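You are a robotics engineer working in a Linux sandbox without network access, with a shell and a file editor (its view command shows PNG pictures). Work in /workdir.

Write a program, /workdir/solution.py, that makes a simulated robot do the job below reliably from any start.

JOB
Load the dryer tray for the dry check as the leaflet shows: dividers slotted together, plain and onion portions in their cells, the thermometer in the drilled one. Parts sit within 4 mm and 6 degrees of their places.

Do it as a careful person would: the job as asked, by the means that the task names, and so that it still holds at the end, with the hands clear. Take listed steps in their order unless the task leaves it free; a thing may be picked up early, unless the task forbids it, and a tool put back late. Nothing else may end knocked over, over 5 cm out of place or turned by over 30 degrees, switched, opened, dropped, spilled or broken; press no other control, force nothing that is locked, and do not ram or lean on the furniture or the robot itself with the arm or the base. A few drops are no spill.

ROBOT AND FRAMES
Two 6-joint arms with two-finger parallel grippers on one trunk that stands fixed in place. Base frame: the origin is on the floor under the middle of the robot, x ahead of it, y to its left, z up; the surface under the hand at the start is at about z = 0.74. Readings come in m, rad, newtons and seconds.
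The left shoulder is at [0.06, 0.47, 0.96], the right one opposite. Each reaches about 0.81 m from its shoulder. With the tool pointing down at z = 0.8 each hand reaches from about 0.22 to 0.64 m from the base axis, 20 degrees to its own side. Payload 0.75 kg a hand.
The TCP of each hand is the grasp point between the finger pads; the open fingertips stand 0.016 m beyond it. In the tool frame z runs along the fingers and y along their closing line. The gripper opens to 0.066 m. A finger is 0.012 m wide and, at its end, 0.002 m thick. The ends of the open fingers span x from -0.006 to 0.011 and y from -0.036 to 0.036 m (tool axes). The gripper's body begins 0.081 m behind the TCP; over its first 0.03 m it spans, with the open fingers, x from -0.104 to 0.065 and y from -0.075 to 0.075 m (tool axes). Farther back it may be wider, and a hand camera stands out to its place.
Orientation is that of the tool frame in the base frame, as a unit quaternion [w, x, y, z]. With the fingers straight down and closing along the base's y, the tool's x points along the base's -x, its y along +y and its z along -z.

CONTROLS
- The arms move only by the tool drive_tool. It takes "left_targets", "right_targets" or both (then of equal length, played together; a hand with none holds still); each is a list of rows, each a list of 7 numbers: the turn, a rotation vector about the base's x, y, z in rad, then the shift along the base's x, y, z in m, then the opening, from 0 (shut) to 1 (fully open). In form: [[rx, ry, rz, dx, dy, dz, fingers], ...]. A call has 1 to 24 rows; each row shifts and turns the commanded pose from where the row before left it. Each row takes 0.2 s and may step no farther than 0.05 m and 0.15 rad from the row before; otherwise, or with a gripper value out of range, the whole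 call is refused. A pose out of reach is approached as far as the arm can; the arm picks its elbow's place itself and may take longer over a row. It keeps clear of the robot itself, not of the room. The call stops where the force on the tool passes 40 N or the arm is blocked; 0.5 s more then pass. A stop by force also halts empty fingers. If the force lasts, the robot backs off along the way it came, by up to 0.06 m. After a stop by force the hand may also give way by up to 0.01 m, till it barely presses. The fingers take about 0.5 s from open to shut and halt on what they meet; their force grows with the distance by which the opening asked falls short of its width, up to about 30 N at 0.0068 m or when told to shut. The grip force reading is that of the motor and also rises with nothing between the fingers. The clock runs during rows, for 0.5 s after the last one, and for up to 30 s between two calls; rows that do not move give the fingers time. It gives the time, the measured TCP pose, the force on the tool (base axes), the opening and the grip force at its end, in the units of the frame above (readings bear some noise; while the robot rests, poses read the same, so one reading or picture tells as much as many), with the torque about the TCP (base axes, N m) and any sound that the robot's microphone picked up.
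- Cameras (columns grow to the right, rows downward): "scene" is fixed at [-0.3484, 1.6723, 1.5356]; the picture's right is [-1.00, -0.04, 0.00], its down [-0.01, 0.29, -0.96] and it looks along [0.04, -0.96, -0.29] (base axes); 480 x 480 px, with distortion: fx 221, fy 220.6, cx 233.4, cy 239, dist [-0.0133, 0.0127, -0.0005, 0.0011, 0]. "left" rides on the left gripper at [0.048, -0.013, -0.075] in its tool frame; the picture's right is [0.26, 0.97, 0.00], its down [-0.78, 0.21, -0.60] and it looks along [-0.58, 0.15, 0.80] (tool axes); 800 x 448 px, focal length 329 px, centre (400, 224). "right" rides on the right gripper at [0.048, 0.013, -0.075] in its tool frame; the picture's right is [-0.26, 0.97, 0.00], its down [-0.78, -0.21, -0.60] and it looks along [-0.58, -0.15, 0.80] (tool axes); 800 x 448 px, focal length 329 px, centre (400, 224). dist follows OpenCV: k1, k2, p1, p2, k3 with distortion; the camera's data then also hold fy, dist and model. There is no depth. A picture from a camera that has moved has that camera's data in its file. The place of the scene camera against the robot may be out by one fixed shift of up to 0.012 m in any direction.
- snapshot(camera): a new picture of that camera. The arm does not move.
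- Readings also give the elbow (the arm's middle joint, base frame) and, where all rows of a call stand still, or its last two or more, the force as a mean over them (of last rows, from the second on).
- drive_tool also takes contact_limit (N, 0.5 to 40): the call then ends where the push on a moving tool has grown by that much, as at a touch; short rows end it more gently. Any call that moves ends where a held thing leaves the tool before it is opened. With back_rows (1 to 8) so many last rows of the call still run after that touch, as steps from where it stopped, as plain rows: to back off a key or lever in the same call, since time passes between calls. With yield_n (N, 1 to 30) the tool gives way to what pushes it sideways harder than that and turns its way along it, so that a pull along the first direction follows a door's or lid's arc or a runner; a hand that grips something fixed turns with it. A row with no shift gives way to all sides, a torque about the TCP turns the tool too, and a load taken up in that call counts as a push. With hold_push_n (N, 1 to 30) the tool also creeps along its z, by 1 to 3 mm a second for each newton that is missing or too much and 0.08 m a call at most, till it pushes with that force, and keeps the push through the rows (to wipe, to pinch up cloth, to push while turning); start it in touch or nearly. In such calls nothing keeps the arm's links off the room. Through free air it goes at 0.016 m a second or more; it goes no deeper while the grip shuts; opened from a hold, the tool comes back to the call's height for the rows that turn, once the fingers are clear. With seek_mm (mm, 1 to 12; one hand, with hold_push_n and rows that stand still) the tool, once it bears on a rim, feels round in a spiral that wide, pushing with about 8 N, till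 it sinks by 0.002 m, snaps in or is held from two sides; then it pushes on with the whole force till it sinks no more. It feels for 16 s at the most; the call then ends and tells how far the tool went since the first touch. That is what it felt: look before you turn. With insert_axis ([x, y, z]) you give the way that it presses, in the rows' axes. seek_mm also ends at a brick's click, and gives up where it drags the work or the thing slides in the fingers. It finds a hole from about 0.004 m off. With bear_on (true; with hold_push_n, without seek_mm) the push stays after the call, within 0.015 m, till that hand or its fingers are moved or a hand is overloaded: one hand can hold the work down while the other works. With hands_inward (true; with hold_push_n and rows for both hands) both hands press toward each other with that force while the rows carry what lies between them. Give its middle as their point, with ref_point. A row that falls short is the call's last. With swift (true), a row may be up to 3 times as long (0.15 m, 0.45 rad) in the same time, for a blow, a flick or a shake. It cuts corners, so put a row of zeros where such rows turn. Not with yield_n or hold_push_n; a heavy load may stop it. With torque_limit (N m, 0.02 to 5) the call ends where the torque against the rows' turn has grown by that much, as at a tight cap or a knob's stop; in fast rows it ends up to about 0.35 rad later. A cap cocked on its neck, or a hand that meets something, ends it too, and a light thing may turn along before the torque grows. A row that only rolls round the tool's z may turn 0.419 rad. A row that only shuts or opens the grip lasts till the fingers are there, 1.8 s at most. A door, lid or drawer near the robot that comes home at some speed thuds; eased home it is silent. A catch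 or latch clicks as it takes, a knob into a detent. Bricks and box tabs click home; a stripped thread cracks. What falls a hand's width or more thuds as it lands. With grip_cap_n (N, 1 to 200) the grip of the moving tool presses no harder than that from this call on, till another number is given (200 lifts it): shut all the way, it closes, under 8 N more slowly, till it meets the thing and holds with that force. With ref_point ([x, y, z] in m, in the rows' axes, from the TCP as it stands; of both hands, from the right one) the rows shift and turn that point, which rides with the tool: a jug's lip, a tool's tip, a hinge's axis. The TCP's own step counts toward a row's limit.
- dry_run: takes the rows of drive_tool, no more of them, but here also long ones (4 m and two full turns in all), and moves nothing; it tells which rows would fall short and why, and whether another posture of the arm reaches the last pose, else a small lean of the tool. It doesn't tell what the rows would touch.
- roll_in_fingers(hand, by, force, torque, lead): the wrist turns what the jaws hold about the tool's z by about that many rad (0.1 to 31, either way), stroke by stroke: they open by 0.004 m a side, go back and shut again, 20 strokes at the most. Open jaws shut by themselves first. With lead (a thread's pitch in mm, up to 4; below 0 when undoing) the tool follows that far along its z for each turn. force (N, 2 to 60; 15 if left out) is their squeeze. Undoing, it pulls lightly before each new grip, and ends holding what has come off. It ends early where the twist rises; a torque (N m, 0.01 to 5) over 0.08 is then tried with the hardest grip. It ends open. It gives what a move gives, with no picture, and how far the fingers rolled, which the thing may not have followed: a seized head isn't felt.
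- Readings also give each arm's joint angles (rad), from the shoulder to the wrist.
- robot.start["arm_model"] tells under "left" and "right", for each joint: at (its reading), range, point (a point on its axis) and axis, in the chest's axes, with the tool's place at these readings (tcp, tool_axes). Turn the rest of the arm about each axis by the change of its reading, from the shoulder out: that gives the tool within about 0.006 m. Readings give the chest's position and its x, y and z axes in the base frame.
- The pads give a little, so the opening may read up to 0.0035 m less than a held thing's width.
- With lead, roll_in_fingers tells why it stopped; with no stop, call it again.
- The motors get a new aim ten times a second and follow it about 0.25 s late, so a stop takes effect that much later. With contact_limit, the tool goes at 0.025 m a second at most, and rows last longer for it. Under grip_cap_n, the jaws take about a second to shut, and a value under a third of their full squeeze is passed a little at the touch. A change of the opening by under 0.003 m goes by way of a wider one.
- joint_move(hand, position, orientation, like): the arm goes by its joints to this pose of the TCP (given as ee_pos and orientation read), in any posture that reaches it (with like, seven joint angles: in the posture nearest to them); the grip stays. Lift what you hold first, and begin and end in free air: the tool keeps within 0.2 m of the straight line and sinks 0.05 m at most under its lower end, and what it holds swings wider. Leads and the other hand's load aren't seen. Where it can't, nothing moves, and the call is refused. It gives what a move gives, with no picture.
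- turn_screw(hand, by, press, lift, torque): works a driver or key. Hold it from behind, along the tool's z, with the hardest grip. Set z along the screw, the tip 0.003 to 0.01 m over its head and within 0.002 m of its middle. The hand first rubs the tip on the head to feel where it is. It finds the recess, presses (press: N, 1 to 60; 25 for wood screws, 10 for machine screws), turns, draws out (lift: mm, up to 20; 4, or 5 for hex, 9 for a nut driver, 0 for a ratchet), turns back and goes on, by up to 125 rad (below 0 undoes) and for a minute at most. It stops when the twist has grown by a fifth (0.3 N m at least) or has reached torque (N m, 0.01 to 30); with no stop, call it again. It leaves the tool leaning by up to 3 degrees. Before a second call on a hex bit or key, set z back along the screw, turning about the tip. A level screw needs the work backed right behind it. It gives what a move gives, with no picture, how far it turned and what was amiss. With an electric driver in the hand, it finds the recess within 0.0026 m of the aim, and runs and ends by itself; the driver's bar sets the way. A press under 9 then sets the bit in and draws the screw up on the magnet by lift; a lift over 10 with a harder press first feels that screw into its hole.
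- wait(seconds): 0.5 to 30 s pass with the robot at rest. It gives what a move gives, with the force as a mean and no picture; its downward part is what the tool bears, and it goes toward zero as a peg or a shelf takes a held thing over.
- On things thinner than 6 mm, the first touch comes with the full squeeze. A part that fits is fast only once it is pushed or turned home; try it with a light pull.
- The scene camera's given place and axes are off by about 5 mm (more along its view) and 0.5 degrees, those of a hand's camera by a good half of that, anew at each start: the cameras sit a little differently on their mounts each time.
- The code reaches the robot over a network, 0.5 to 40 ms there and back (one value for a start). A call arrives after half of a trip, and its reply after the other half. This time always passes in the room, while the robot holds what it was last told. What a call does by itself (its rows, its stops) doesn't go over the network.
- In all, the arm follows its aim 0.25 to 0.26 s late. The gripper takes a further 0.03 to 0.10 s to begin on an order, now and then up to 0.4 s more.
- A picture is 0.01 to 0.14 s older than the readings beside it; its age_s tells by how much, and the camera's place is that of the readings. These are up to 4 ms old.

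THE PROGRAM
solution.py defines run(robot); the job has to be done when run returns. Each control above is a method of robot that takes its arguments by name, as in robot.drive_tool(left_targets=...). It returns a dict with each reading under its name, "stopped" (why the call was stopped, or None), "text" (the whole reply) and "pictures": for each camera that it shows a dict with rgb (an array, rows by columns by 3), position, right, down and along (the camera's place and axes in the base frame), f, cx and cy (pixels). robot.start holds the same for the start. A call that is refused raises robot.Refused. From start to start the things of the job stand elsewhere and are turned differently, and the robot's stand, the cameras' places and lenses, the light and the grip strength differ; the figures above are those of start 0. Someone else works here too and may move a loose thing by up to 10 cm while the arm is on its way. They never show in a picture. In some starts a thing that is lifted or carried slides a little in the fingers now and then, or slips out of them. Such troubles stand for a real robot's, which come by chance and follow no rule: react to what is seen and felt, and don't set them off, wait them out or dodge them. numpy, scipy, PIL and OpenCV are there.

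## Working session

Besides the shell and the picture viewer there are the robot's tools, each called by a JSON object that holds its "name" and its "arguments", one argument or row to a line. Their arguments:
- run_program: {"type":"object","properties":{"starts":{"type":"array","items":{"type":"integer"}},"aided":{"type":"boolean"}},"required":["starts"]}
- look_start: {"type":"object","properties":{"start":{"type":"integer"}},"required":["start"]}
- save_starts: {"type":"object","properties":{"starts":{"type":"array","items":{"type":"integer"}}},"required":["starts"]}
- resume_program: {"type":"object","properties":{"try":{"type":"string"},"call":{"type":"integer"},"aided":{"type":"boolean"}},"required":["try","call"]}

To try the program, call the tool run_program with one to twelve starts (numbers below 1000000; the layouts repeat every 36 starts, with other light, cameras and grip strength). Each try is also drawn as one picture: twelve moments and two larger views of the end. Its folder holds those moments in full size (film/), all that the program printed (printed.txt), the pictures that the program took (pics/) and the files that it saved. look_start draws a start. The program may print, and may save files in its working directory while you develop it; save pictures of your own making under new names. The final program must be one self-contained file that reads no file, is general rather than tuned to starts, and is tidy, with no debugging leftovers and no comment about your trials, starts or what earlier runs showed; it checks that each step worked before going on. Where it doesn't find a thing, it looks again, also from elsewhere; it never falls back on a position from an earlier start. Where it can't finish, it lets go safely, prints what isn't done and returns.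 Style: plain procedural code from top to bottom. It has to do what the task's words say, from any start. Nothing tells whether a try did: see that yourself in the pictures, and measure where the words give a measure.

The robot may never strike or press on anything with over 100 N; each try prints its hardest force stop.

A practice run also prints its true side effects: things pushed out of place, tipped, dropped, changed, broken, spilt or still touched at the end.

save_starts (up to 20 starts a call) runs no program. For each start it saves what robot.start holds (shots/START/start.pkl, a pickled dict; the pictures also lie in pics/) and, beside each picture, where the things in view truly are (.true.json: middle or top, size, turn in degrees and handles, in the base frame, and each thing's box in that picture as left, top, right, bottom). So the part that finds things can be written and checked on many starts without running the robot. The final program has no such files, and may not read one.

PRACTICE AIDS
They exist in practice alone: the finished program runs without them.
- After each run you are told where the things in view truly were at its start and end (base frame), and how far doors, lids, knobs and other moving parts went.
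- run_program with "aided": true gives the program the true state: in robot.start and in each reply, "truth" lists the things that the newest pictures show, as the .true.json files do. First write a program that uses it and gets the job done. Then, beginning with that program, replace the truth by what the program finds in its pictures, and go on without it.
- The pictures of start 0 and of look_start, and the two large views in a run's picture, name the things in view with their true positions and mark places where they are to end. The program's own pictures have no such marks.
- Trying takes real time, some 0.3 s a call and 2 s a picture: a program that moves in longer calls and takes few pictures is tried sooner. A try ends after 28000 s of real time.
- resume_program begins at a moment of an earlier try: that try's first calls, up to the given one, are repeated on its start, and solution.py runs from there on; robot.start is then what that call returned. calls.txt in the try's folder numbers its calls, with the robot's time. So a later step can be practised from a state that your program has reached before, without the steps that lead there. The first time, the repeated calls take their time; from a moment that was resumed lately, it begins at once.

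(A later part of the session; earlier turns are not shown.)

View /workdir/v/a.png

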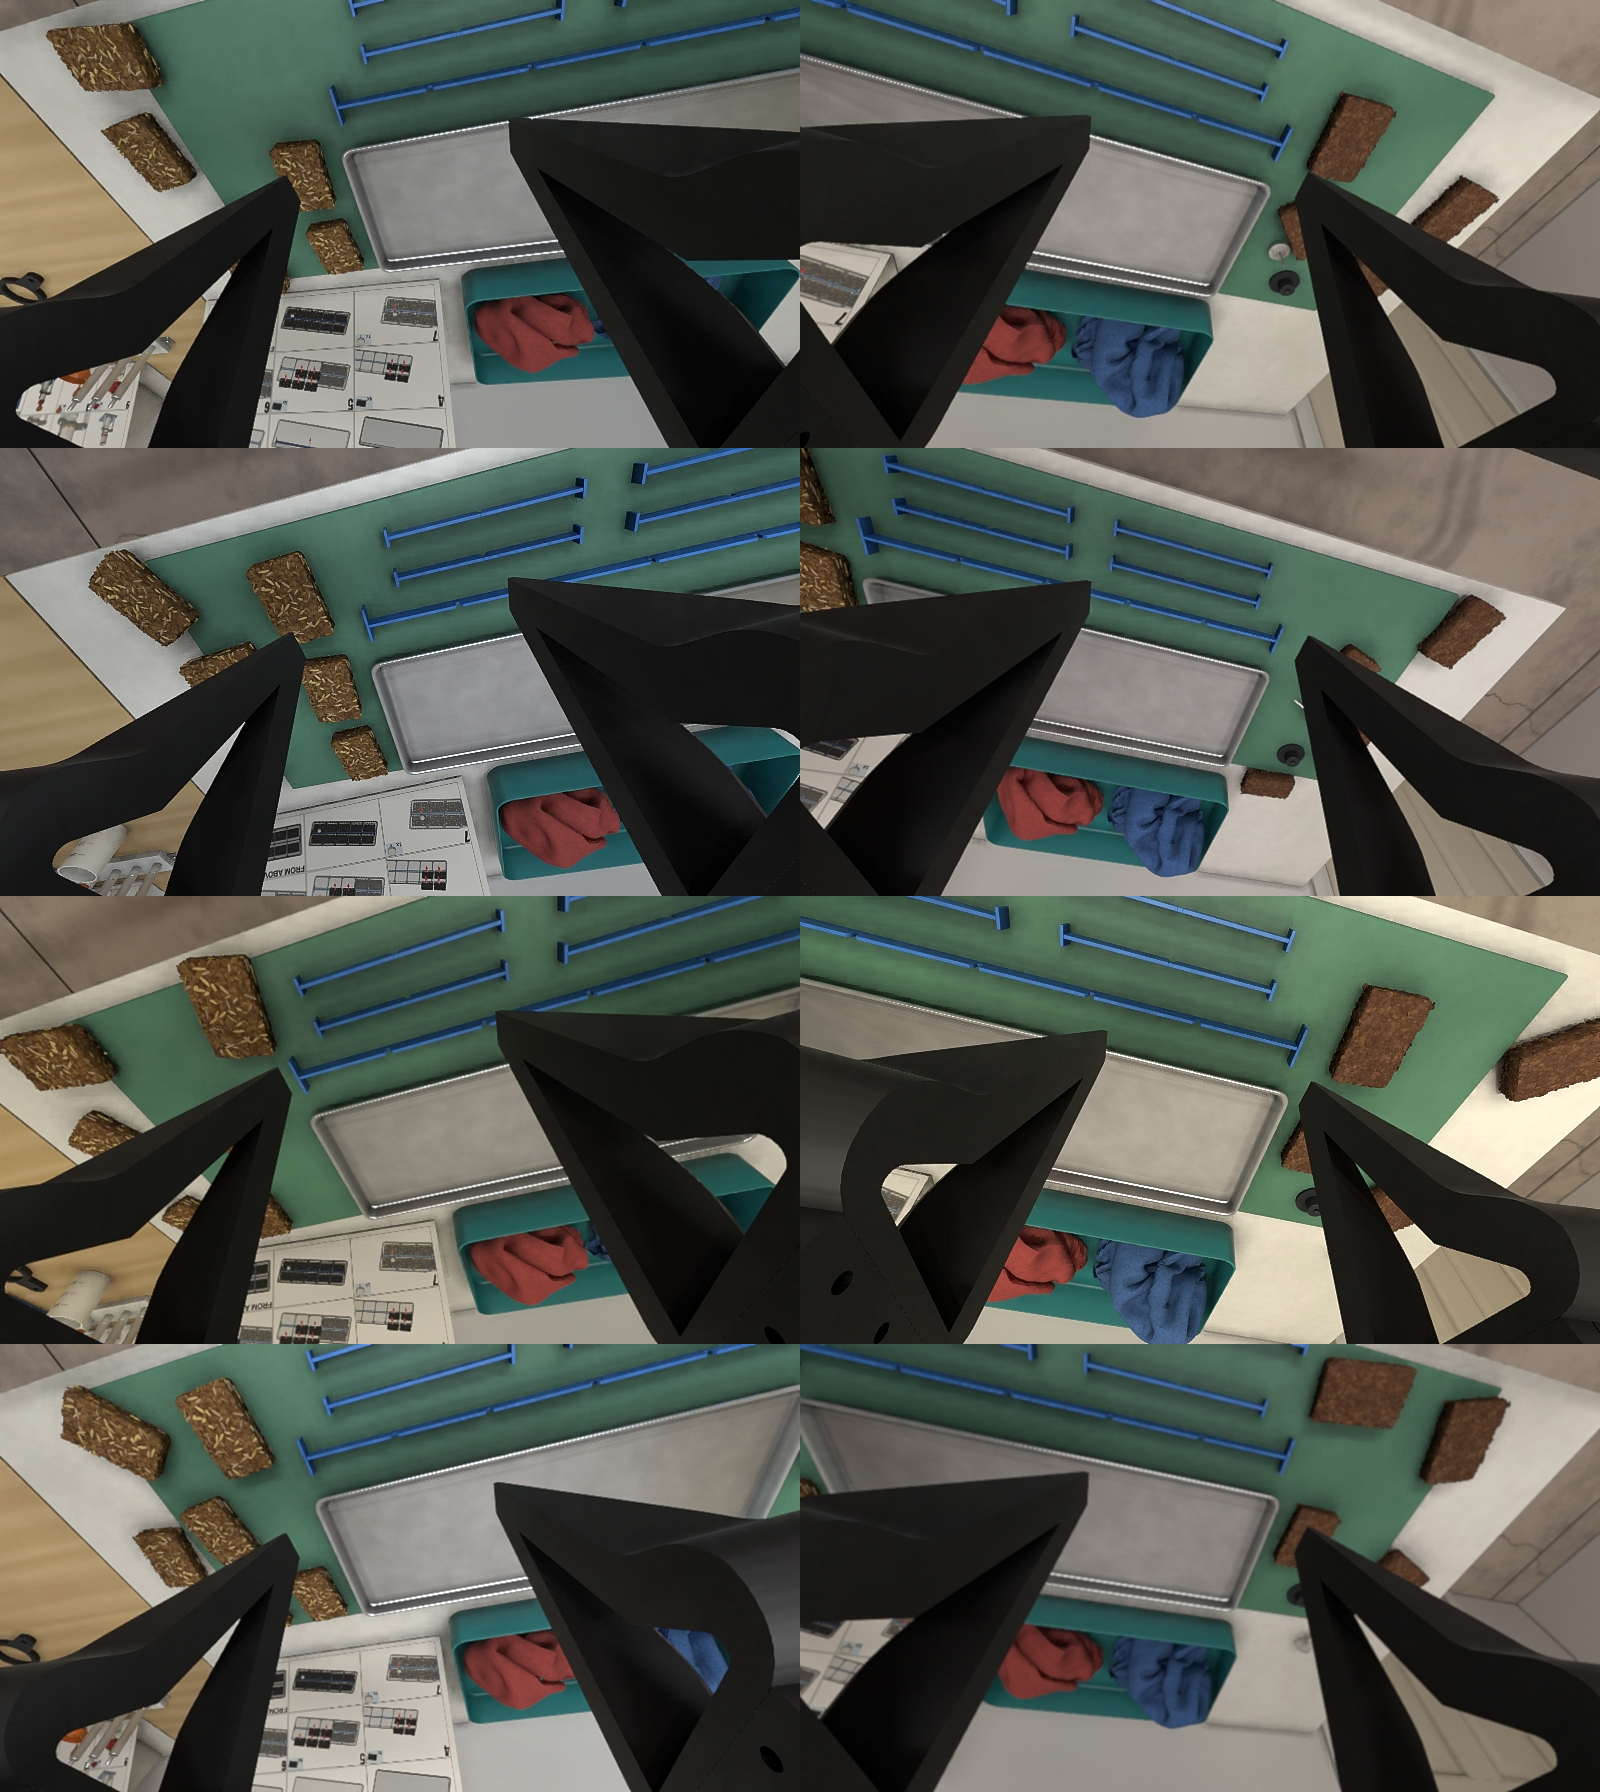

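View /workdir/v/b.png

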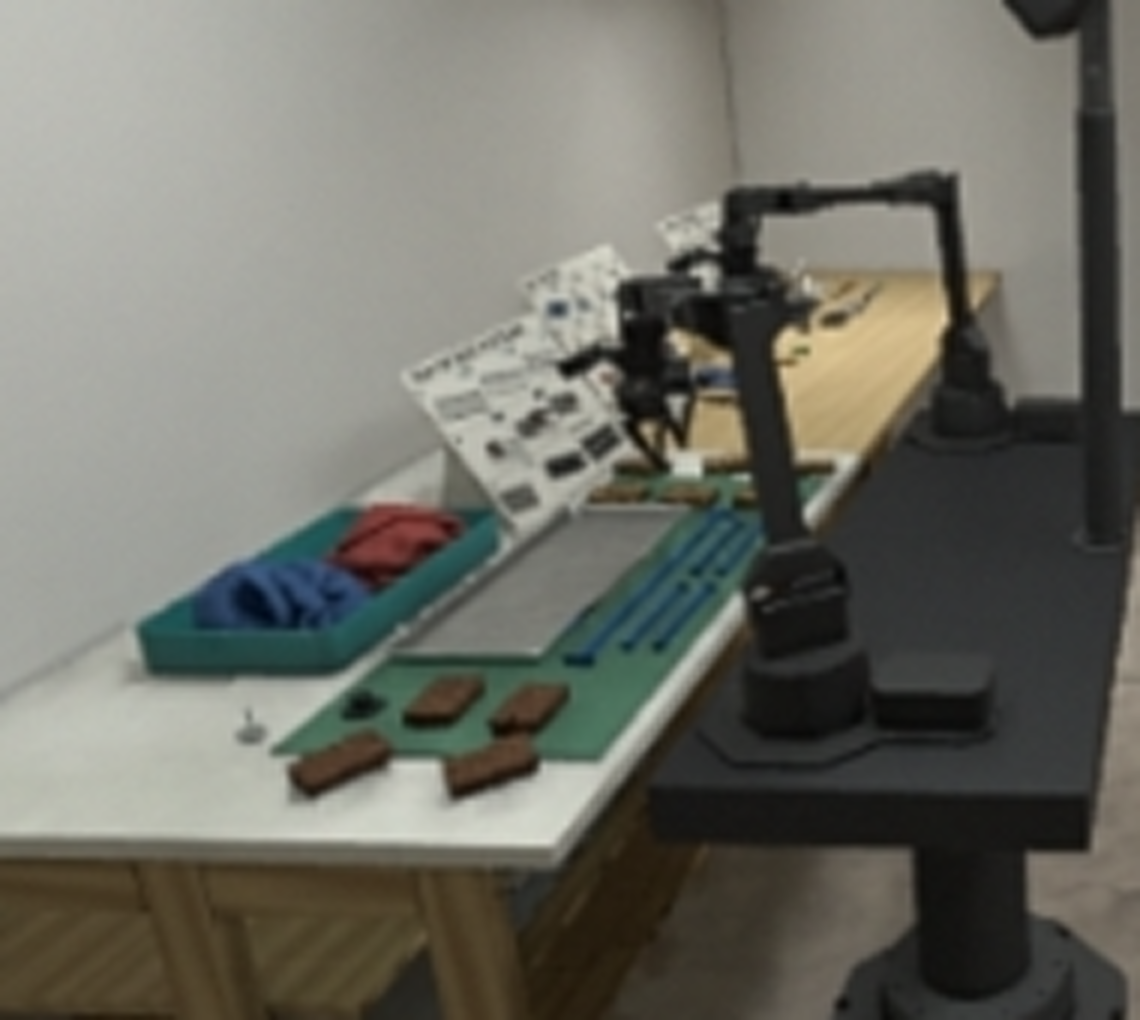

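{"name": "save_starts", "arguments": {
  "starts": [20,21,22,23,24,25,26,27,28,29,30,31,32,33,34,35,36,37,72,73]
}}

```text
shots/20: start.pkl, pics/000_scene.true.json, pics/000_right.true.json, pics/000_left.true.json
shots/21: start.pkl, pics/000_scene.true.json, pics/000_right.true.json, pics/000_left.true.json
shots/22: start.pkl, pics/000_scene.true.json, pics/000_right.true.json, pics/000_left.true.json
shots/23: start.pkl, pics/000_scene.true.json, pics/000_right.true.json, pics/000_left.true.json
shots/24: start.pkl, pics/000_scene.true.json, pics/000_right.true.json, pics/000_left.true.json
shots/25: start.pkl, pics/000_scene.true.json, pics/000_right.true.json, pics/000_left.true.json
shots/26: start.pkl, pics/000_scene.true.json, pics/000_right.true.json, pics/000_left.true.json
shots/27: start.pkl, pics/000_scene.true.json, pics/000_right.true.json, pics/000_left.true.json
shots/28: start.pkl, pics/000_scene.true.json, pics/000_right.true.json, pics/000_left.true.json
shots/29: start.pkl, pics/000_scene.true.json, pics/000_right.true.json, pics/000_left.true.json
shots/30: start.pkl, pics/000_scene.true.json, pics/000_right.true.json, pics/000_left.true.json
shots/31: start.pkl, pics/000_scene.true.json, pics/000_right.true.json, pics/000_left.true.json
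shots/32: start.pkl, pics/000_scene.true.json, pics/000_right.true.json, pics/000_left.true.json
shots/33: start.pkl, pics/000_scene.true.json, pics/000_right.true.json, pics/000_left.true.json
shots/34: start.pkl, pics/000_scene.true.json, pics/000_right.true.json, pics/000_left.true.json
shots/35: start.pkl, pics/000_scene.true.json, pics/000_right.true.json, pics/000_left.true.json
shots/36: start.pkl, pics/000_scene.true.json, pics/000_right.true.json, pics/000_left.true.json
shots/37: start.pkl, pics/000_scene.true.json, pics/000_right.true.json, pics/000_left.true.json
shots/72: start.pkl, pics/000_scene.true.json, pics/000_right.true.json, pics/000_left.true.json
shots/73: start.pkl, pics/000_scene.true.json, pics/000_right.true.json, pics/000_left.true.json
```

```bash
cd /workdir; cat > tab2.py <<'E'
import json,sys,glob,numpy as np
for s in list(range(38))+[72,73]:
    T={}
    for c in ['scene','left','right']:
        d=json.load(open(f'shots/{s}/pics/000_{c}.true.json'))
        for t in d['things']:
            T[(t['name'],tuple(t['centre']))]=t
    tr=[t for t in T.values() if t['name']=='dryer tray'][0]
    print('== start',s,'tray',tr['centre'][:2],tr['yaw'],len(T), set(t['name'] for t in T.values())-{'dryer tray','long divider','cross divider','plain beef portion','onion beef portion','drilled onion portion'})
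    for n in ['long','cross','plain','onion','drilled']:
        print('    ',n,' '.join('(%.3f %.3f %d t%d)'%(t['centre'][0],t['centre'][1],t['yaw'],t['tilt']) for t in T.values() if t['name'].startswith(n)))
E
python3 tab2.py
```

```text
== start 0 tray [0.579, -0.03] -90.0 16 set()
     long (0.431 -0.030 -90 t0)
     cross (0.348 0.085 -90 t0) (0.348 -0.145 -90 t0) (0.388 0.085 -90 t0) (0.388 -0.145 -90 t0)
     plain (0.431 0.340 91 t0) (0.417 0.454 38 t6) (0.539 0.327 -87 t0) (0.582 0.453 -125 t6)
     onion (0.386 -0.345 3 t0) (0.351 -0.501 -161 t8) (0.506 -0.345 -5 t0) (0.508 -0.525 -159 t0) (0.626 -0.345 3 t0)
     drilled (0.643 -0.489 -15 t10)
== start 1 tray [0.579, 0.02] -90.0 16 set()
     long (0.431 0.020 -90 t0)
     cross (0.348 0.135 -90 t0) (0.348 -0.095 -90 t0) (0.388 0.135 -90 t0) (0.388 -0.095 -90 t0)
     plain (0.331 0.331 -86 t0) (0.406 0.425 -3 t0) (0.449 0.540 -1 t0) (0.565 0.509 -69 t5)
     onion (0.386 -0.295 3 t0) (0.345 -0.452 -74 t7) (0.448 -0.507 -105 t0) (0.507 -0.360 99 t0) (0.626 -0.295 3 t0)
     drilled (0.623 -0.424 -178 t0)
== start 2 tray [0.536, 0.027] -91.0 16 set()
     long (0.388 0.029 -91 t0)
     cross (0.307 0.145 -91 t0) (0.304 -0.085 -91 t0) (0.347 0.144 -91 t0) (0.344 -0.086 -91 t0)
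     plain (0.367 0.344 3 t0) (0.488 0.363 -137 t0) (0.416 0.546 -8 t0) (0.548 0.504 -99 t6)
     onion (0.396 -0.464 -175 t0) (0.292 -0.432 82 t8) (0.459 -0.287 -6 t0) (0.520 -0.406 -86 t0) (0.579 -0.288 2 t0)
     drilled (0.613 -0.430 73 t9)
== start 3 tray [0.579, 0.07] -90.0 16 set()
     long (0.431 0.070 -90 t0)
     cross (0.348 0.185 -90 t0) (0.348 -0.045 -90 t0) (0.388 0.185 -90 t0) (0.388 -0.045 -90 t0)
     plain (0.462 0.429 161 t0) (0.359 0.545 167 t8) (0.716 0.417 96 t8) (0.590 0.499 -5 t0)
     onion (0.386 -0.245 3 t0) (0.350 -0.393 24 t9) (0.506 -0.245 -5 t0) (0.453 -0.356 94 t0) (0.626 -0.245 3 t0)
     drilled (0.644 -0.412 -36 t6)
== start 4 tray [0.578, 0.02] -90.0 16 set()
     long (0.430 0.020 -90 t0)
     cross (0.347 0.135 -90 t0) (0.348 -0.095 -90 t0) (0.387 0.135 -90 t0) (0.388 -0.095 -90 t0)
     plain (0.405 0.335 4 t0) (0.382 0.517 -53 t5) (0.530 0.335 -2 t0) (0.605 0.485 44 t8)
     onion (0.458 -0.487 28 t0) (0.342 -0.447 -96 t8) (0.348 -0.254 -13 t0) (0.472 -0.316 -54 t0) (0.619 -0.489 20 t0)
     drilled (0.626 -0.385 -2 t0)
== start 5 tray [0.529, 0.02] -90.0 16 set()
     long (0.380 0.020 -90 t0)
     cross (0.281 0.155 92 t0) (0.297 -0.095 -90 t0) (0.338 0.135 -90 t0) (0.338 -0.095 -90 t0)
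     plain (0.303 0.317 98 t0) (0.323 0.453 17 t0) (0.481 0.335 -2 t0) (0.515 0.504 64 t6)
     onion (0.336 -0.295 3 t0) (0.311 -0.412 -138 t0) (0.446 -0.372 7 t0) (0.469 -0.468 171 t0) (0.576 -0.295 3 t0)
     drilled (0.576 -0.385 -2 t0)
== start 6 tray [0.629, 0.07] -90.0 16 set()
     long (0.481 0.070 -90 t0)
     cross (0.398 0.185 -90 t0) (0.398 -0.045 -90 t0) (0.437 0.185 -90 t0) (0.437 -0.045 -90 t0)
     plain (0.548 0.573 -177 t0) (0.397 0.449 177 t0) (0.581 0.385 -2 t0) (0.581 0.475 5 t0)
     onion (0.436 -0.245 3 t0) (0.430 -0.454 -107 t0) (0.556 -0.245 -5 t0) (0.554 -0.428 -148 t0) (0.708 -0.250 170 t0)
     drilled (0.676 -0.335 -2 t0)
== start 7 tray [0.579, 0.07] -90.0 16 set()
     long (0.431 0.070 -90 t0)
     cross (0.348 0.185 -90 t0) (0.348 -0.045 -90 t0) (0.388 0.185 -90 t0) (0.388 -0.045 -90 t0)
     plain (0.428 0.415 -108 t0) (0.409 0.540 75 t7) (0.549 0.429 84 t0) (0.535 0.557 -153 t6)
     onion (0.553 -0.419 177 t0) (0.372 -0.268 147 t0) (0.506 -0.245 -5 t0) (0.445 -0.411 93 t6) (0.626 -0.245 3 t0)
     drilled (0.626 -0.335 -2 t0)
== start 8 tray [0.529, 0.02] -90.0 16 set()
     long (0.381 0.020 -90 t0)
     cross (0.298 0.135 -90 t0) (0.277 -0.083 80 t0) (0.329 0.171 92 t0) (0.338 -0.095 -90 t0)
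     plain (0.357 0.531 -19 t0) (0.322 0.405 15 t0) (0.447 0.389 27 t0) (0.500 0.495 -15 t8)
     onion (0.303 -0.250 0 t0) (0.335 -0.434 -172 t14) (0.456 -0.295 -5 t0) (0.456 -0.385 2 t0) (0.597 -0.407 -75 t0)
     drilled (0.484 -0.512 152 t0)
== start 9 tray [0.528, 0.12] -90.0 16 set()
     long (0.380 0.120 -90 t0)
     cross (0.297 0.235 -90 t0) (0.287 0.037 -99 t0) (0.337 0.235 -90 t0) (0.337 0.005 -90 t0)
     plain (0.306 0.422 -99 t0) (0.359 0.615 47 t5) (0.462 0.441 -169 t0) (0.527 0.582 136 t8)
     onion (0.336 -0.195 3 t0) (0.301 -0.320 -99 t0) (0.460 -0.371 -171 t0) (0.446 -0.255 -82 t0) (0.604 -0.194 -7 t0)
     drilled (0.582 -0.339 12 t11)
== start 10 tray [0.536, 0.024] -90.0 16 set()
     long (0.388 0.023 -90 t0)
     cross (0.305 0.138 -90 t0) (0.305 -0.092 -90 t0) (0.345 0.138 -90 t0) (0.345 -0.092 -90 t0)
     plain (0.377 0.365 -79 t0) (0.316 0.493 152 t8) (0.490 0.375 170 t0) (0.542 0.488 -148 t8)
     onion (0.344 -0.292 3 t0) (0.336 -0.426 169 t0) (0.464 -0.291 -5 t0) (0.563 -0.468 167 t0) (0.584 -0.291 3 t0)
     drilled (0.584 -0.381 -2 t0)
== start 11 tray [0.578, -0.03] -90.0 16 set()
     long (0.430 -0.030 -90 t0)
     cross (0.329 0.051 97 t0) (0.347 -0.145 -90 t0) (0.387 0.085 -90 t0) (0.387 -0.145 -90 t0)
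     plain (0.395 0.294 -163 t0) (0.478 0.507 179 t0) (0.725 0.317 -114 t6) (0.465 0.383 177 t0)
     onion (0.453 -0.434 17 t0) (0.433 -0.545 4 t0) (0.506 -0.345 -5 t0) (0.557 -0.550 40 t0) (0.608 -0.386 -93 t0)
     drilled (0.339 -0.363 -105 t0)
== start 12 tray [0.579, 0.07] -90.0 16 set()
     long (0.431 0.070 -90 t0)
     cross (0.348 0.185 -90 t0) (0.348 -0.045 -90 t0) (0.388 0.185 -90 t0) (0.388 -0.045 -90 t0)
     plain (0.346 0.356 50 t0) (0.392 0.544 164 t8) (0.531 0.385 -2 t0) (0.553 0.519 28 t0)
     onion (0.334 -0.239 102 t0) (0.362 -0.389 81 t9) (0.506 -0.245 -5 t0) (0.520 -0.403 89 t7) (0.626 -0.245 3 t0)
     drilled (0.610 -0.368 -176 t0)
== start 13 tray [0.529, 0.07] -90.0 16 set()
     long (0.381 0.070 -90 t0)
     cross (0.298 0.185 -90 t0) (0.298 -0.045 -90 t0) (0.338 0.185 -90 t0) (0.338 -0.045 -90 t0)
     plain (0.356 0.385 4 t0) (0.307 0.482 -6 t0) (0.489 0.419 40 t0) (0.516 0.565 -65 t5)
     onion (0.293 -0.221 90 t0) (0.306 -0.356 -104 t0) (0.438 -0.271 101 t0) (0.426 -0.401 -89 t7) (0.547 -0.458 -22 t0)
     drilled (0.580 -0.281 18 t0)
== start 14 tray [0.629, 0.12] -90.0 16 set()
     long (0.481 0.120 -90 t0)
     cross (0.355 0.142 -90 t0) (0.398 0.005 -90 t0) (0.438 0.235 -90 t0) (0.438 0.005 -90 t0)
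     plain (0.456 0.436 3 t0) (0.409 0.572 -94 t10) (0.581 0.435 -2 t0) (0.595 0.539 57 t0)
     onion (0.436 -0.195 3 t0) (0.425 -0.319 10 t0) (0.556 -0.195 -5 t0) (0.628 -0.415 4 t0) (0.676 -0.195 3 t0)
     drilled (0.689 -0.308 134 t0)
== start 15 tray [0.628, 0.07] -90.0 16 set()
     long (0.480 0.070 -90 t0)
     cross (0.397 0.185 -90 t0) (0.398 -0.045 -90 t0) (0.437 0.185 -90 t0) (0.438 -0.045 -90 t0)
     plain (0.500 0.432 97 t0) (0.505 0.593 135 t0) (0.594 0.401 177 t0) (0.775 0.469 -54 t6)
     onion (0.436 -0.245 3 t0) (0.485 -0.445 30 t0) (0.556 -0.245 -5 t0) (0.556 -0.335 2 t0) (0.695 -0.337 -88 t0)
     drilled (0.618 -0.448 -24 t0)
== start 16 tray [0.529, 0.07] -90.0 16 {'button thermometer'}
     long (0.380 0.070 -90 t0)
     cross (0.298 0.185 -90 t0) (0.282 -0.024 93 t0) (0.338 0.185 -90 t0) (0.338 -0.045 -90 t0)
     plain (0.341 0.384 -176 t0) (0.289 0.537 95 t8) (0.616 0.519 143 t0)
     onion (0.307 -0.231 -89 t0) (0.307 -0.353 27 t0) (0.456 -0.245 -5 t0) (0.456 -0.335 2 t0) (0.556 -0.282 90 t0)
     drilled (0.573 -0.406 55 t6)
== start 17 tray [0.528, 0.027] -90.0 16 set()
     long (0.380 0.027 -90 t0)
     cross (0.298 0.143 -90 t0) (0.297 -0.087 -90 t0) (0.338 0.142 -90 t0) (0.337 -0.088 -90 t0)
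     plain (0.462 0.410 -74 t0) (0.357 0.432 -3 t0) (0.672 0.380 -6 t6) (0.444 0.544 -35 t0)
     onion (0.334 -0.288 3 t0) (0.548 -0.492 63 t0) (0.454 -0.288 -5 t0) (0.541 -0.374 -9 t0) (0.390 -0.378 -20 t0)
     drilled (0.399 -0.482 -175 t0)
== start 18 tray [0.578, 0.07] -90.0 16 {'green board'}
     long (0.430 0.070 -90 t0)
     cross (0.347 0.185 -90 t0) (0.348 -0.045 -90 t0) (0.387 0.185 -90 t0) (0.388 -0.045 -90 t0)
     plain (0.381 0.403 -149 t0) (0.369 0.541 -142 t7) (0.530 0.385 -2 t0)
     onion (0.343 -0.226 55 t0) (0.367 -0.355 -56 t0) (0.530 -0.443 -176 t0) (0.528 -0.304 -102 t0) (0.626 -0.245 3 t0)
     drilled (0.626 -0.335 -2 t0)
== start 19 tray [0.529, 0.02] -90.0 16 set()
     long (0.380 0.020 -90 t0)
     cross (0.281 0.149 -98 t0) (0.298 -0.095 -90 t0) (0.338 0.135 -90 t0) (0.338 -0.095 -90 t0)
     plain (0.305 0.353 146 t0) (0.309 0.480 51 t8) (0.467 0.373 23 t0) (0.472 0.536 -31 t0)
     onion (0.336 -0.295 3 t0) (0.311 -0.418 -71 t0) (0.456 -0.295 -5 t0) (0.448 -0.470 48 t5) (0.576 -0.295 3 t0)
     drilled (0.573 -0.419 3 t0)
== start 20 tray [0.536, 0.028] -91.0 16 set()
     long (0.388 0.030 -91 t0)
     cross (0.306 0.146 -91 t0) (0.303 -0.084 -91 t0) (0.346 0.146 -91 t0) (0.343 -0.084 -91 t0)
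     plain (0.367 0.345 3 t0) (0.339 0.451 -97 t0) (0.495 0.361 -10 t0) (0.584 0.500 134 t7)
     onion (0.338 -0.284 2 t0) (0.354 -0.486 88 t0) (0.597 -0.490 -129 t0) (0.452 -0.507 -68 t0) (0.578 -0.288 2 t0)
     drilled (0.454 -0.311 -108 t0)
== start 21 tray [0.579, -0.03] -90.0 16 set()
     long (0.430 -0.030 -90 t0)
     cross (0.323 0.235 99 t0) (0.348 -0.145 -90 t0) (0.388 0.085 -90 t0) (0.388 -0.145 -90 t0)
     plain (0.501 0.496 154 t0) (0.362 0.488 -123 t0) (0.531 0.285 -2 t0) (0.531 0.375 5 t0)
     onion (0.354 -0.296 93 t0) (0.365 -0.412 84 t0) (0.474 -0.364 153 t0) (0.483 -0.479 -108 t0) (0.626 -0.345 3 t0)
     drilled (0.601 -0.528 15 t0)
== start 22 tray [0.529, 0.07] -90.0 16 {'button thermometer'}
     long (0.380 0.070 -90 t0)
     cross (0.282 0.168 83 t0) (0.337 0.185 -90 t0) (0.337 -0.045 -90 t0)
     plain (0.355 0.385 4 t0) (0.412 0.519 48 t0) (0.480 0.385 -2 t0) (0.673 0.413 10 t6)
     onion (0.348 -0.271 -88 t0) (0.360 -0.418 -75 t5) (0.456 -0.245 -5 t0) (0.463 -0.395 -137 t8) (0.576 -0.245 3 t0)
     drilled (0.576 -0.335 -2 t0)
== start 23 tray [0.579, -0.03] -90.0 16 {'button thermometer'}
     long (0.430 -0.030 -90 t0)
     cross (0.348 0.085 -90 t0) (0.348 -0.145 -90 t0) (0.388 0.085 -90 t0) (0.388 -0.145 -90 t0)
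     plain (0.352 0.321 142 t0) (0.531 0.285 -2 t0) (0.574 0.449 10 t8)
     onion (0.386 -0.345 3 t0) (0.386 -0.435 -4 t0) (0.506 -0.345 -5 t0) (0.506 -0.435 2 t0) (0.622 -0.454 -105 t0)
     drilled (0.389 -0.509 1 t0)
== start 24 tray [0.579, -0.03] -90.0 16 set()
     long (0.431 -0.030 -90 t0)
     cross (0.348 0.085 -90 t0) (0.348 -0.145 -90 t0) (0.388 0.085 -90 t0) (0.388 -0.145 -90 t0)
     plain (0.406 0.285 4 t0) (0.376 0.438 148 t8) (0.514 0.295 -66 t0) (0.517 0.428 -84 t9)
     onion (0.352 -0.333 -62 t0) (0.386 -0.435 -4 t0) (0.618 -0.393 80 t0) (0.503 -0.352 10 t0) (0.425 -0.543 -38 t0)
     drilled (0.635 -0.519 179 t0)
== start 25 tray [0.529, -0.03] -90.0 16 {'button thermometer'}
     long (0.381 -0.030 -90 t0)
     cross (0.297 0.085 -90 t0) (0.337 0.085 -90 t0) (0.338 -0.145 -90 t0)
     plain (0.355 0.285 4 t0) (0.488 0.285 -14 t0) (0.623 0.412 -158 t0) (0.480 0.399 -4 t0)
     onion (0.336 -0.345 3 t0) (0.336 -0.435 -4 t0) (0.447 -0.426 88 t0) (0.333 -0.538 10 t0) (0.514 -0.564 -3 t0)
     drilled (0.592 -0.396 145 t0)
== start 26 tray [0.579, 0.02] -90.0 16 set()
     long (0.431 0.020 -90 t0)
     cross (0.348 0.135 -90 t0) (0.348 -0.095 -90 t0) (0.388 0.135 -90 t0) (0.388 -0.095 -90 t0)
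     plain (0.346 0.313 -4 t0) (0.438 0.476 154 t10) (0.531 0.335 -2 t0) (0.604 0.481 113 t8)
     onion (0.386 -0.295 3 t0) (0.367 -0.436 59 t9) (0.506 -0.295 -5 t0) (0.500 -0.471 149 t6) (0.626 -0.295 3 t0)
     drilled (0.647 -0.438 98 t9)
== start 27 tray [0.579, -0.03] -90.0 16 set()
     long (0.431 -0.030 -90 t0)
     cross (0.347 0.085 -90 t0) (0.323 -0.181 80 t0) (0.387 0.085 -90 t0) (0.388 -0.145 -90 t0)
     plain (0.405 0.285 4 t0) (0.359 0.391 -146 t0) (0.530 0.285 -2 t0) (0.554 0.458 140 t6)
     onion (0.386 -0.345 3 t0) (0.378 -0.514 -38 t6) (0.502 -0.367 60 t0) (0.513 -0.471 170 t0) (0.626 -0.345 3 t0)
     drilled (0.674 -0.495 -88 t8)
== start 28 tray [0.528, 0.02] -90.0 16 set()
     long (0.380 0.020 -90 t0)
     cross (0.297 0.135 -90 t0) (0.298 -0.095 -90 t0) (0.337 0.135 -90 t0) (0.338 -0.095 -90 t0)
     plain (0.322 0.332 -159 t0) (0.331 0.477 9 t12) (0.521 0.532 13 t0) (0.492 0.378 17 t0)
     onion (0.336 -0.295 3 t0) (0.328 -0.411 -96 t0) (0.593 -0.448 106 t7) (0.456 -0.385 2 t0) (0.576 -0.295 3 t0)
     drilled (0.427 -0.492 12 t0)
== start 29 tray [0.578, 0.07] -90.0 16 set()
     long (0.430 0.070 -90 t0)
     cross (0.347 0.185 -90 t0) (0.348 -0.045 -90 t0) (0.387 0.185 -90 t0) (0.388 -0.045 -90 t0)
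     plain (0.405 0.385 4 t0) (0.405 0.475 -3 t0) (0.530 0.385 -2 t0) (0.529 0.523 -68 t9)
     onion (0.374 -0.252 -99 t0) (0.348 -0.427 164 t0) (0.607 -0.461 -175 t0) (0.471 -0.397 136 t7) (0.626 -0.245 3 t0)
     drilled (0.626 -0.335 -2 t0)
== start 30 tray [0.529, 0.02] -90.0 16 {'button thermometer'}
     long (0.381 0.020 -90 t0)
     cross (0.298 0.135 -90 t0) (0.338 0.135 -90 t0) (0.336 -0.084 -89 t0)
     plain (0.306 0.332 -174 t0) (0.313 0.476 -11 t12) (0.481 0.335 -2 t0) (0.450 0.444 159 t0)
     onion (0.381 -0.495 90 t0) (0.336 -0.385 -4 t0) (0.456 -0.295 -5 t0) (0.456 -0.385 2 t0) (0.576 -0.295 3 t0)
     drilled (0.579 -0.415 131 t0)
== start 31 tray [0.528, 0.02] -90.0 16 {'green board'}
     long (0.380 0.020 -90 t0)
     cross (0.297 0.135 -90 t0) (0.337 0.135 -90 t0) (0.337 -0.095 -90 t0)
     plain (0.305 0.323 73 t0) (0.299 0.479 -1 t14) (0.677 0.413 5 t6) (0.457 0.513 40 t5)
     onion (0.396 -0.504 24 t0) (0.289 -0.452 -80 t7) (0.420 -0.342 24 t0) (0.304 -0.277 111 t0) (0.576 -0.295 3 t0)
     drilled (0.600 -0.398 49 t0)
== start 32 tray [0.528, 0.02] -90.0 16 set()
     long (0.380 0.020 -90 t0)
     cross (0.297 0.135 -90 t0) (0.298 -0.095 -90 t0) (0.337 0.135 -90 t0) (0.338 -0.095 -90 t0)
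     plain (0.367 0.337 170 t0) (0.357 0.552 -18 t0) (0.501 0.353 -76 t0) (0.480 0.493 -98 t7)
     onion (0.336 -0.295 3 t0) (0.331 -0.437 30 t10) (0.456 -0.295 -5 t0) (0.438 -0.469 102 t5) (0.576 -0.295 3 t0)
     drilled (0.552 -0.398 -162 t0)
== start 33 tray [0.579, -0.03] -90.0 16 {'button thermometer'}
     long (0.431 -0.030 -90 t0)
     cross (0.347 0.085 -90 t0) (0.348 -0.145 -90 t0) (0.387 0.085 -90 t0) (0.388 -0.145 -90 t0)
     plain (0.345 0.249 -176 t0) (0.369 0.438 40 t7) (0.530 0.285 -2 t0) (0.538 0.395 -95 t0)
     onion (0.386 -0.345 3 t0) (0.414 -0.475 -109 t0) (0.506 -0.345 -5 t0) (0.644 -0.377 114 t0)
     drilled (0.634 -0.537 2 t0)
== start 34 tray [0.578, -0.03] -90.0 16 set()
     long (0.430 -0.030 -90 t0)
     cross (0.331 0.137 77 t0) (0.342 -0.113 -91 t0) (0.387 0.085 -90 t0) (0.387 -0.145 -90 t0)
     plain (0.381 0.281 -170 t0) (0.405 0.375 -3 t0) (0.504 0.285 -2 t0) (0.733 0.306 180 t5)
     onion (0.506 -0.539 1 t0) (0.386 -0.435 -4 t0) (0.337 -0.313 98 t0) (0.503 -0.390 -104 t0) (0.626 -0.345 3 t0)
     drilled (0.671 -0.526 128 t5)
== start 35 tray [0.579, -0.08] -90.0 16 set()
     long (0.431 -0.080 -90 t0)
     cross (0.347 0.035 -90 t0) (0.348 -0.195 -90 t0) (0.387 0.035 -90 t0) (0.388 -0.195 -90 t0)
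     plain (0.402 0.278 53 t0) (0.349 0.402 -38 t6) (0.530 0.235 -2 t0) (0.527 0.385 145 t8)
     onion (0.388 -0.423 -27 t0) (0.545 -0.605 -34 t0) (0.506 -0.395 -5 t0) (0.506 -0.485 2 t0) (0.351 -0.555 72 t6)
     drilled (0.638 -0.413 172 t0)
== start 36 tray [0.579, -0.03] -90.0 16 set()
     long (0.431 -0.030 -90 t0)
     cross (0.348 0.085 -90 t0) (0.348 -0.145 -90 t0) (0.388 0.085 -90 t0) (0.388 -0.145 -90 t0)
     plain (0.431 0.340 91 t0) (0.417 0.454 38 t6) (0.539 0.327 -87 t0) (0.582 0.453 -125 t6)
     onion (0.386 -0.345 3 t0) (0.351 -0.501 -161 t8) (0.506 -0.345 -5 t0) (0.508 -0.525 -159 t0) (0.626 -0.345 3 t0)
     drilled (0.643 -0.489 -15 t10)
== start 37 tray [0.579, 0.02] -90.0 16 set()
     long (0.431 0.020 -90 t0)
     cross (0.348 0.135 -90 t0) (0.348 -0.095 -90 t0) (0.388 0.135 -90 t0) (0.388 -0.095 -90 t0)
     plain (0.331 0.331 -86 t0) (0.406 0.425 -3 t0) (0.449 0.540 -1 t0) (0.565 0.509 -69 t5)
     onion (0.386 -0.295 3 t0) (0.345 -0.452 -74 t7) (0.448 -0.507 -105 t0) (0.507 -0.360 99 t0) (0.626 -0.295 3 t0)
     drilled (0.623 -0.424 -178 t0)
== start 72 tray [0.579, -0.03] -90.0 16 set()
     long (0.431 -0.030 -90 t0)
     cross (0.348 0.085 -90 t0) (0.348 -0.145 -90 t0) (0.388 0.085 -90 t0) (0.388 -0.145 -90 t0)
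     plain (0.431 0.340 91 t0) (0.417 0.454 38 t6) (0.539 0.327 -87 t0) (0.582 0.453 -125 t6)
     onion (0.386 -0.345 3 t0) (0.351 -0.501 -161 t8) (0.506 -0.345 -5 t0) (0.508 -0.525 -159 t0) (0.626 -0.345 3 t0)
     drilled (0.643 -0.489 -15 t10)
== start 73 tray [0.578, 0.02] -90.0 16 set()
     long (0.430 0.020 -90 t0)
     cross (0.347 0.135 -90 t0) (0.348 -0.095 -90 t0) (0.387 0.135 -90 t0) (0.388 -0.095 -90 t0)
     plain (0.331 0.331 -86 t0) (0.405 0.425 -3 t0) (0.449 0.540 -1 t0) (0.565 0.509 -69 t5)
     onion (0.386 -0.295 3 t0) (0.345 -0.452 -74 t7) (0.448 -0.507 -105 t0) (0.507 -0.360 99 t0) (0.626 -0.295 3 t0)
     drilled (0.623 -0.424 -178 t0)
```

```bash
cd /workdir; python3 - <<'E'
import json
for s in range(36):
    for c in ['scene','left','right']:
        d=json.load(open(f'shots/{s}/pics/000_{c}.true.json'))
        for t in d['things']:
            if t['name'] in('button thermometer','green board'): print(s,c,t)
E
cat > geo.py <<'E'
import numpy as np, json, cv2, pickle
def proj(cam,P):
    P=np.atleast_2d(P)-np.array(cam['position'])
    x=P@np.array(cam['right']);y=P@np.array(cam['down']);z=P@np.array(cam['along'])
    return np.stack([cam['cx']+cam['f']*x/z,cam['cy']+cam.get('fy',cam['f'])*y/z],-1)
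def ortho(cam,img,x0,x1,y0,y1,z,res):
    # rows: x decreasing, cols: y decreasing
    xs=np.arange(x1,x0,-res);ys=np.arange(y1,y0,-res)
    X,Y=np.meshgrid(xs,ys,indexing='ij')
    uv=proj(cam,np.stack([X.ravel(),Y.ravel(),np.full(X.size,z)],1)).astype(np.float32)
    return cv2.remap(img,uv[:,0].reshape(X.shape),uv[:,1].reshape(X.shape),cv2.INTER_CUBIC)
E
python3 - <<'E'
import sys; sys.path.insert(0,'/workdir')
from geo import *
tiles=[]
for s in range(36):
    cam=json.load(open(f'/workdir/shots/{s}/pics/000_scene.json'))
    im=cv2.imread(f'/workdir/shots/{s}/pics/000_scene.png')
    d=json.load(open(f'/workdir/shots/{s}/pics/000_left.true.json'))
    tr=[t for t in d['things'] if t['name']=='dryer tray'][0]['centre']
    u,v=proj(cam,[tr[0]+0.0,tr[1]+0.38,0.76])[0].astype(int)
    t=cv2.resize(im[v-22:v+22,max(u-40,0):max(u-40,0)+80],None,fx=4,fy=4,interpolation=cv2.INTER_CUBIC)
    cv2.putText(t,str(s),(2,15),0,0.6,(0,0,255),2)
    tiles.append(t)
cv2.imwrite('/workdir/v/a.png',np.vstack([np.hstack(tiles[i*6:i*6+6]) for i in range(6)]))
tiles=[]
for s in range(36):
    cam=json.load(open(f'/workdir/shots/{s}/pics/000_left.json'))
    im=cv2.imread(f'/workdir/shots/{s}/pics/000_left.png')
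    d=json.load(open(f'/workdir/shots/{s}/pics/000_left.true.json'))
    tr=[t for t in d['things'] if t['name']=='dryer tray'][0]['centre']
    u,v=proj(cam,[tr[0]+0.04,tr[1]+0.33,0.76])[0].astype(int)
    im=cv2.copyMakeBorder(im,100,100,100,100,0)
    t=cv2.resize(im[v+100-70:v+100+90,u+100-80:u+100+80],None,fx=2,fy=2,interpolation=cv2.INTER_CUBIC)
    cv2.putText(t,str(s),(2,15),0,0.6,(0,0,255),2)
    tiles.append(t)
cv2.imwrite('/workdir/v/b.png',np.vstack([np.hstack(tiles[i*6:i*6+6]) for i in range(6)]))
E
```

```text
16 scene {'name': 'button thermometer', 'centre': [0.405, 0.455, 0.768], 'size': [0.03, 0.03, 0.041], 'yaw': -166.0, 'tilt': 180, 'foot_top_z': [0.748, 0.789]}
16 left {'name': 'button thermometer', 'centre': [0.405, 0.455, 0.768], 'size': [0.03, 0.03, 0.041], 'yaw': -166.0, 'tilt': 180, 'foot_top_z': [0.748, 0.789], 'box': [593, 166, 622, 192]}
16 right {'name': 'button thermometer', 'centre': [0.405, 0.455, 0.768], 'size': [0.03, 0.03, 0.041], 'yaw': -166.0, 'tilt': 180, 'foot_top_z': [0.748, 0.789]}
18 scene {'name': 'green board', 'centre': [0.503, 0.07, 0.744], 'size': [0.9, 0.375, 0.008], 'yaw': -90.0, 'tilt': 0, 'foot_top_z': [0.74, 0.748], 'box': [326, 222, 403, 259]}
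18 left {'name': 'green board', 'centre': [0.503, 0.07, 0.744], 'size': [0.9, 0.375, 0.008], 'yaw': -90.0, 'tilt': 0, 'foot_top_z': [0.74, 0.748], 'box': [0, 0, 684, 298]}
18 right {'name': 'green board', 'centre': [0.503, 0.07, 0.744], 'size': [0.9, 0.375, 0.008], 'yaw': -90.0, 'tilt': 0, 'foot_top_z': [0.74, 0.748], 'box': [151, 0, 800, 292]}
22 scene {'name': 'button thermometer', 'centre': [0.58, 0.386, 0.763], 'size': [0.03, 0.03, 0.041], 'yaw': -14.0, 'tilt': 92, 'foot_top_z': [0.742, 0.783]}
22 left {'name': 'button thermometer', 'centre': [0.58, 0.386, 0.763], 'size': [0.03, 0.03, 0.041], 'yaw': -14.0, 'tilt': 92, 'foot_top_z': [0.742, 0.783], 'box': [489, 288, 518, 309]}
22 right {'name': 'button thermometer', 'centre': [0.58, 0.386, 0.763], 'size': [0.03, 0.03, 0.041], 'yaw': -14.0, 'tilt': 92, 'foot_top_z': [0.742, 0.783]}
23 scene {'name': 'button thermometer', 'centre': [0.632, 0.385, 0.768], 'size': [0.03, 0.03, 0.041], 'yaw': 9.0, 'tilt': 180, 'foot_top_z': [0.748, 0.789]}
23 left {'name': 'button thermometer', 'centre': [0.632, 0.385, 0.768], 'size': [0.03, 0.03, 0.041], 'yaw': 9.0, 'tilt': 180, 'foot_top_z': [0.748, 0.789], 'box': [498, 318, 516, 343]}
23 right {'name': 'button thermometer', 'centre': [0.632, 0.385, 0.768], 'size': [0.03, 0.03, 0.041], 'yaw': 9.0, 'tilt': 180, 'foot_top_z': [0.748, 0.789]}
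25 scene {'name': 'button thermometer', 'centre': [0.397, 0.435, 0.764], 'size': [0.03, 0.03, 0.041], 'yaw': 169.0, 'tilt': 159, 'foot_top_z': [0.739, 0.789], 'box': [118, 314, 123, 319]}
25 left {'name': 'button thermometer', 'centre': [0.397, 0.435, 0.764], 'size': [0.03, 0.03, 0.041], 'yaw': 169.0, 'tilt': 159, 'foot_top_z': [0.739, 0.789], 'box': [650, 187, 699, 220]}
25 right {'name': 'button thermometer', 'centre': [0.397, 0.435, 0.764], 'size': [0.03, 0.03, 0.041], 'yaw': 169.0, 'tilt': 159, 'foot_top_z': [0.739, 0.789]}
30 scene {'name': 'button thermometer', 'centre': [0.674, 0.321, 0.749], 'size': [0.03, 0.03, 0.041], 'yaw': 78.0, 'tilt': 66, 'foot_top_z': [0.722, 0.775]}
30 left {'name': 'button thermometer', 'centre': [0.674, 0.321, 0.749], 'size': [0.03, 0.03, 0.041], 'yaw': 78.0, 'tilt': 66, 'foot_top_z': [0.722, 0.775], 'box': [465, 286, 490, 306]}
30 right {'name': 'button thermometer', 'centre': [0.674, 0.321, 0.749], 'size': [0.03, 0.03, 0.041], 'yaw': 78.0, 'tilt': 66, 'foot_top_z': [0.722, 0.775]}
31 scene {'name': 'green board', 'centre': [0.453, 0.02, 0.744], 'size': [0.9, 0.375, 0.008], 'yaw': -90.0, 'tilt': 0, 'foot_top_z': [0.74, 0.748], 'box': [88, 251, 177, 306]}
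31 left {'name': 'green board', 'centre': [0.453, 0.02, 0.744], 'size': [0.9, 0.375, 0.008], 'yaw': -90.0, 'tilt': 0, 'foot_top_z': [0.74, 0.748], 'box': [0, 0, 697, 302]}
31 right {'name': 'green board', 'centre': [0.453, 0.02, 0.744], 'size': [0.9, 0.375, 0.008], 'yaw': -90.0, 'tilt': 0, 'foot_top_z': [0.74, 0.748], 'box': [94, 0, 748, 271]}
33 scene {'name': 'button thermometer', 'centre': [0.721, 0.333, 0.76], 'size': [0.03, 0.03, 0.041], 'yaw': -151.0, 'tilt': 180, 'foot_top_z': [0.74, 0.781]}
33 left {'name': 'button thermometer', 'centre': [0.721, 0.333, 0.76], 'size': [0.03, 0.03, 0.041], 'yaw': -151.0, 'tilt': 180, 'foot_top_z': [0.74, 0.781], 'box': [468, 310, 486, 336]}
33 right {'name': 'button thermometer', 'centre': [0.721, 0.333, 0.76], 'size': [0.03, 0.03, 0.041], 'yaw': -151.0, 'tilt': 180, 'foot_top_z': [0.74, 0.781]}
```

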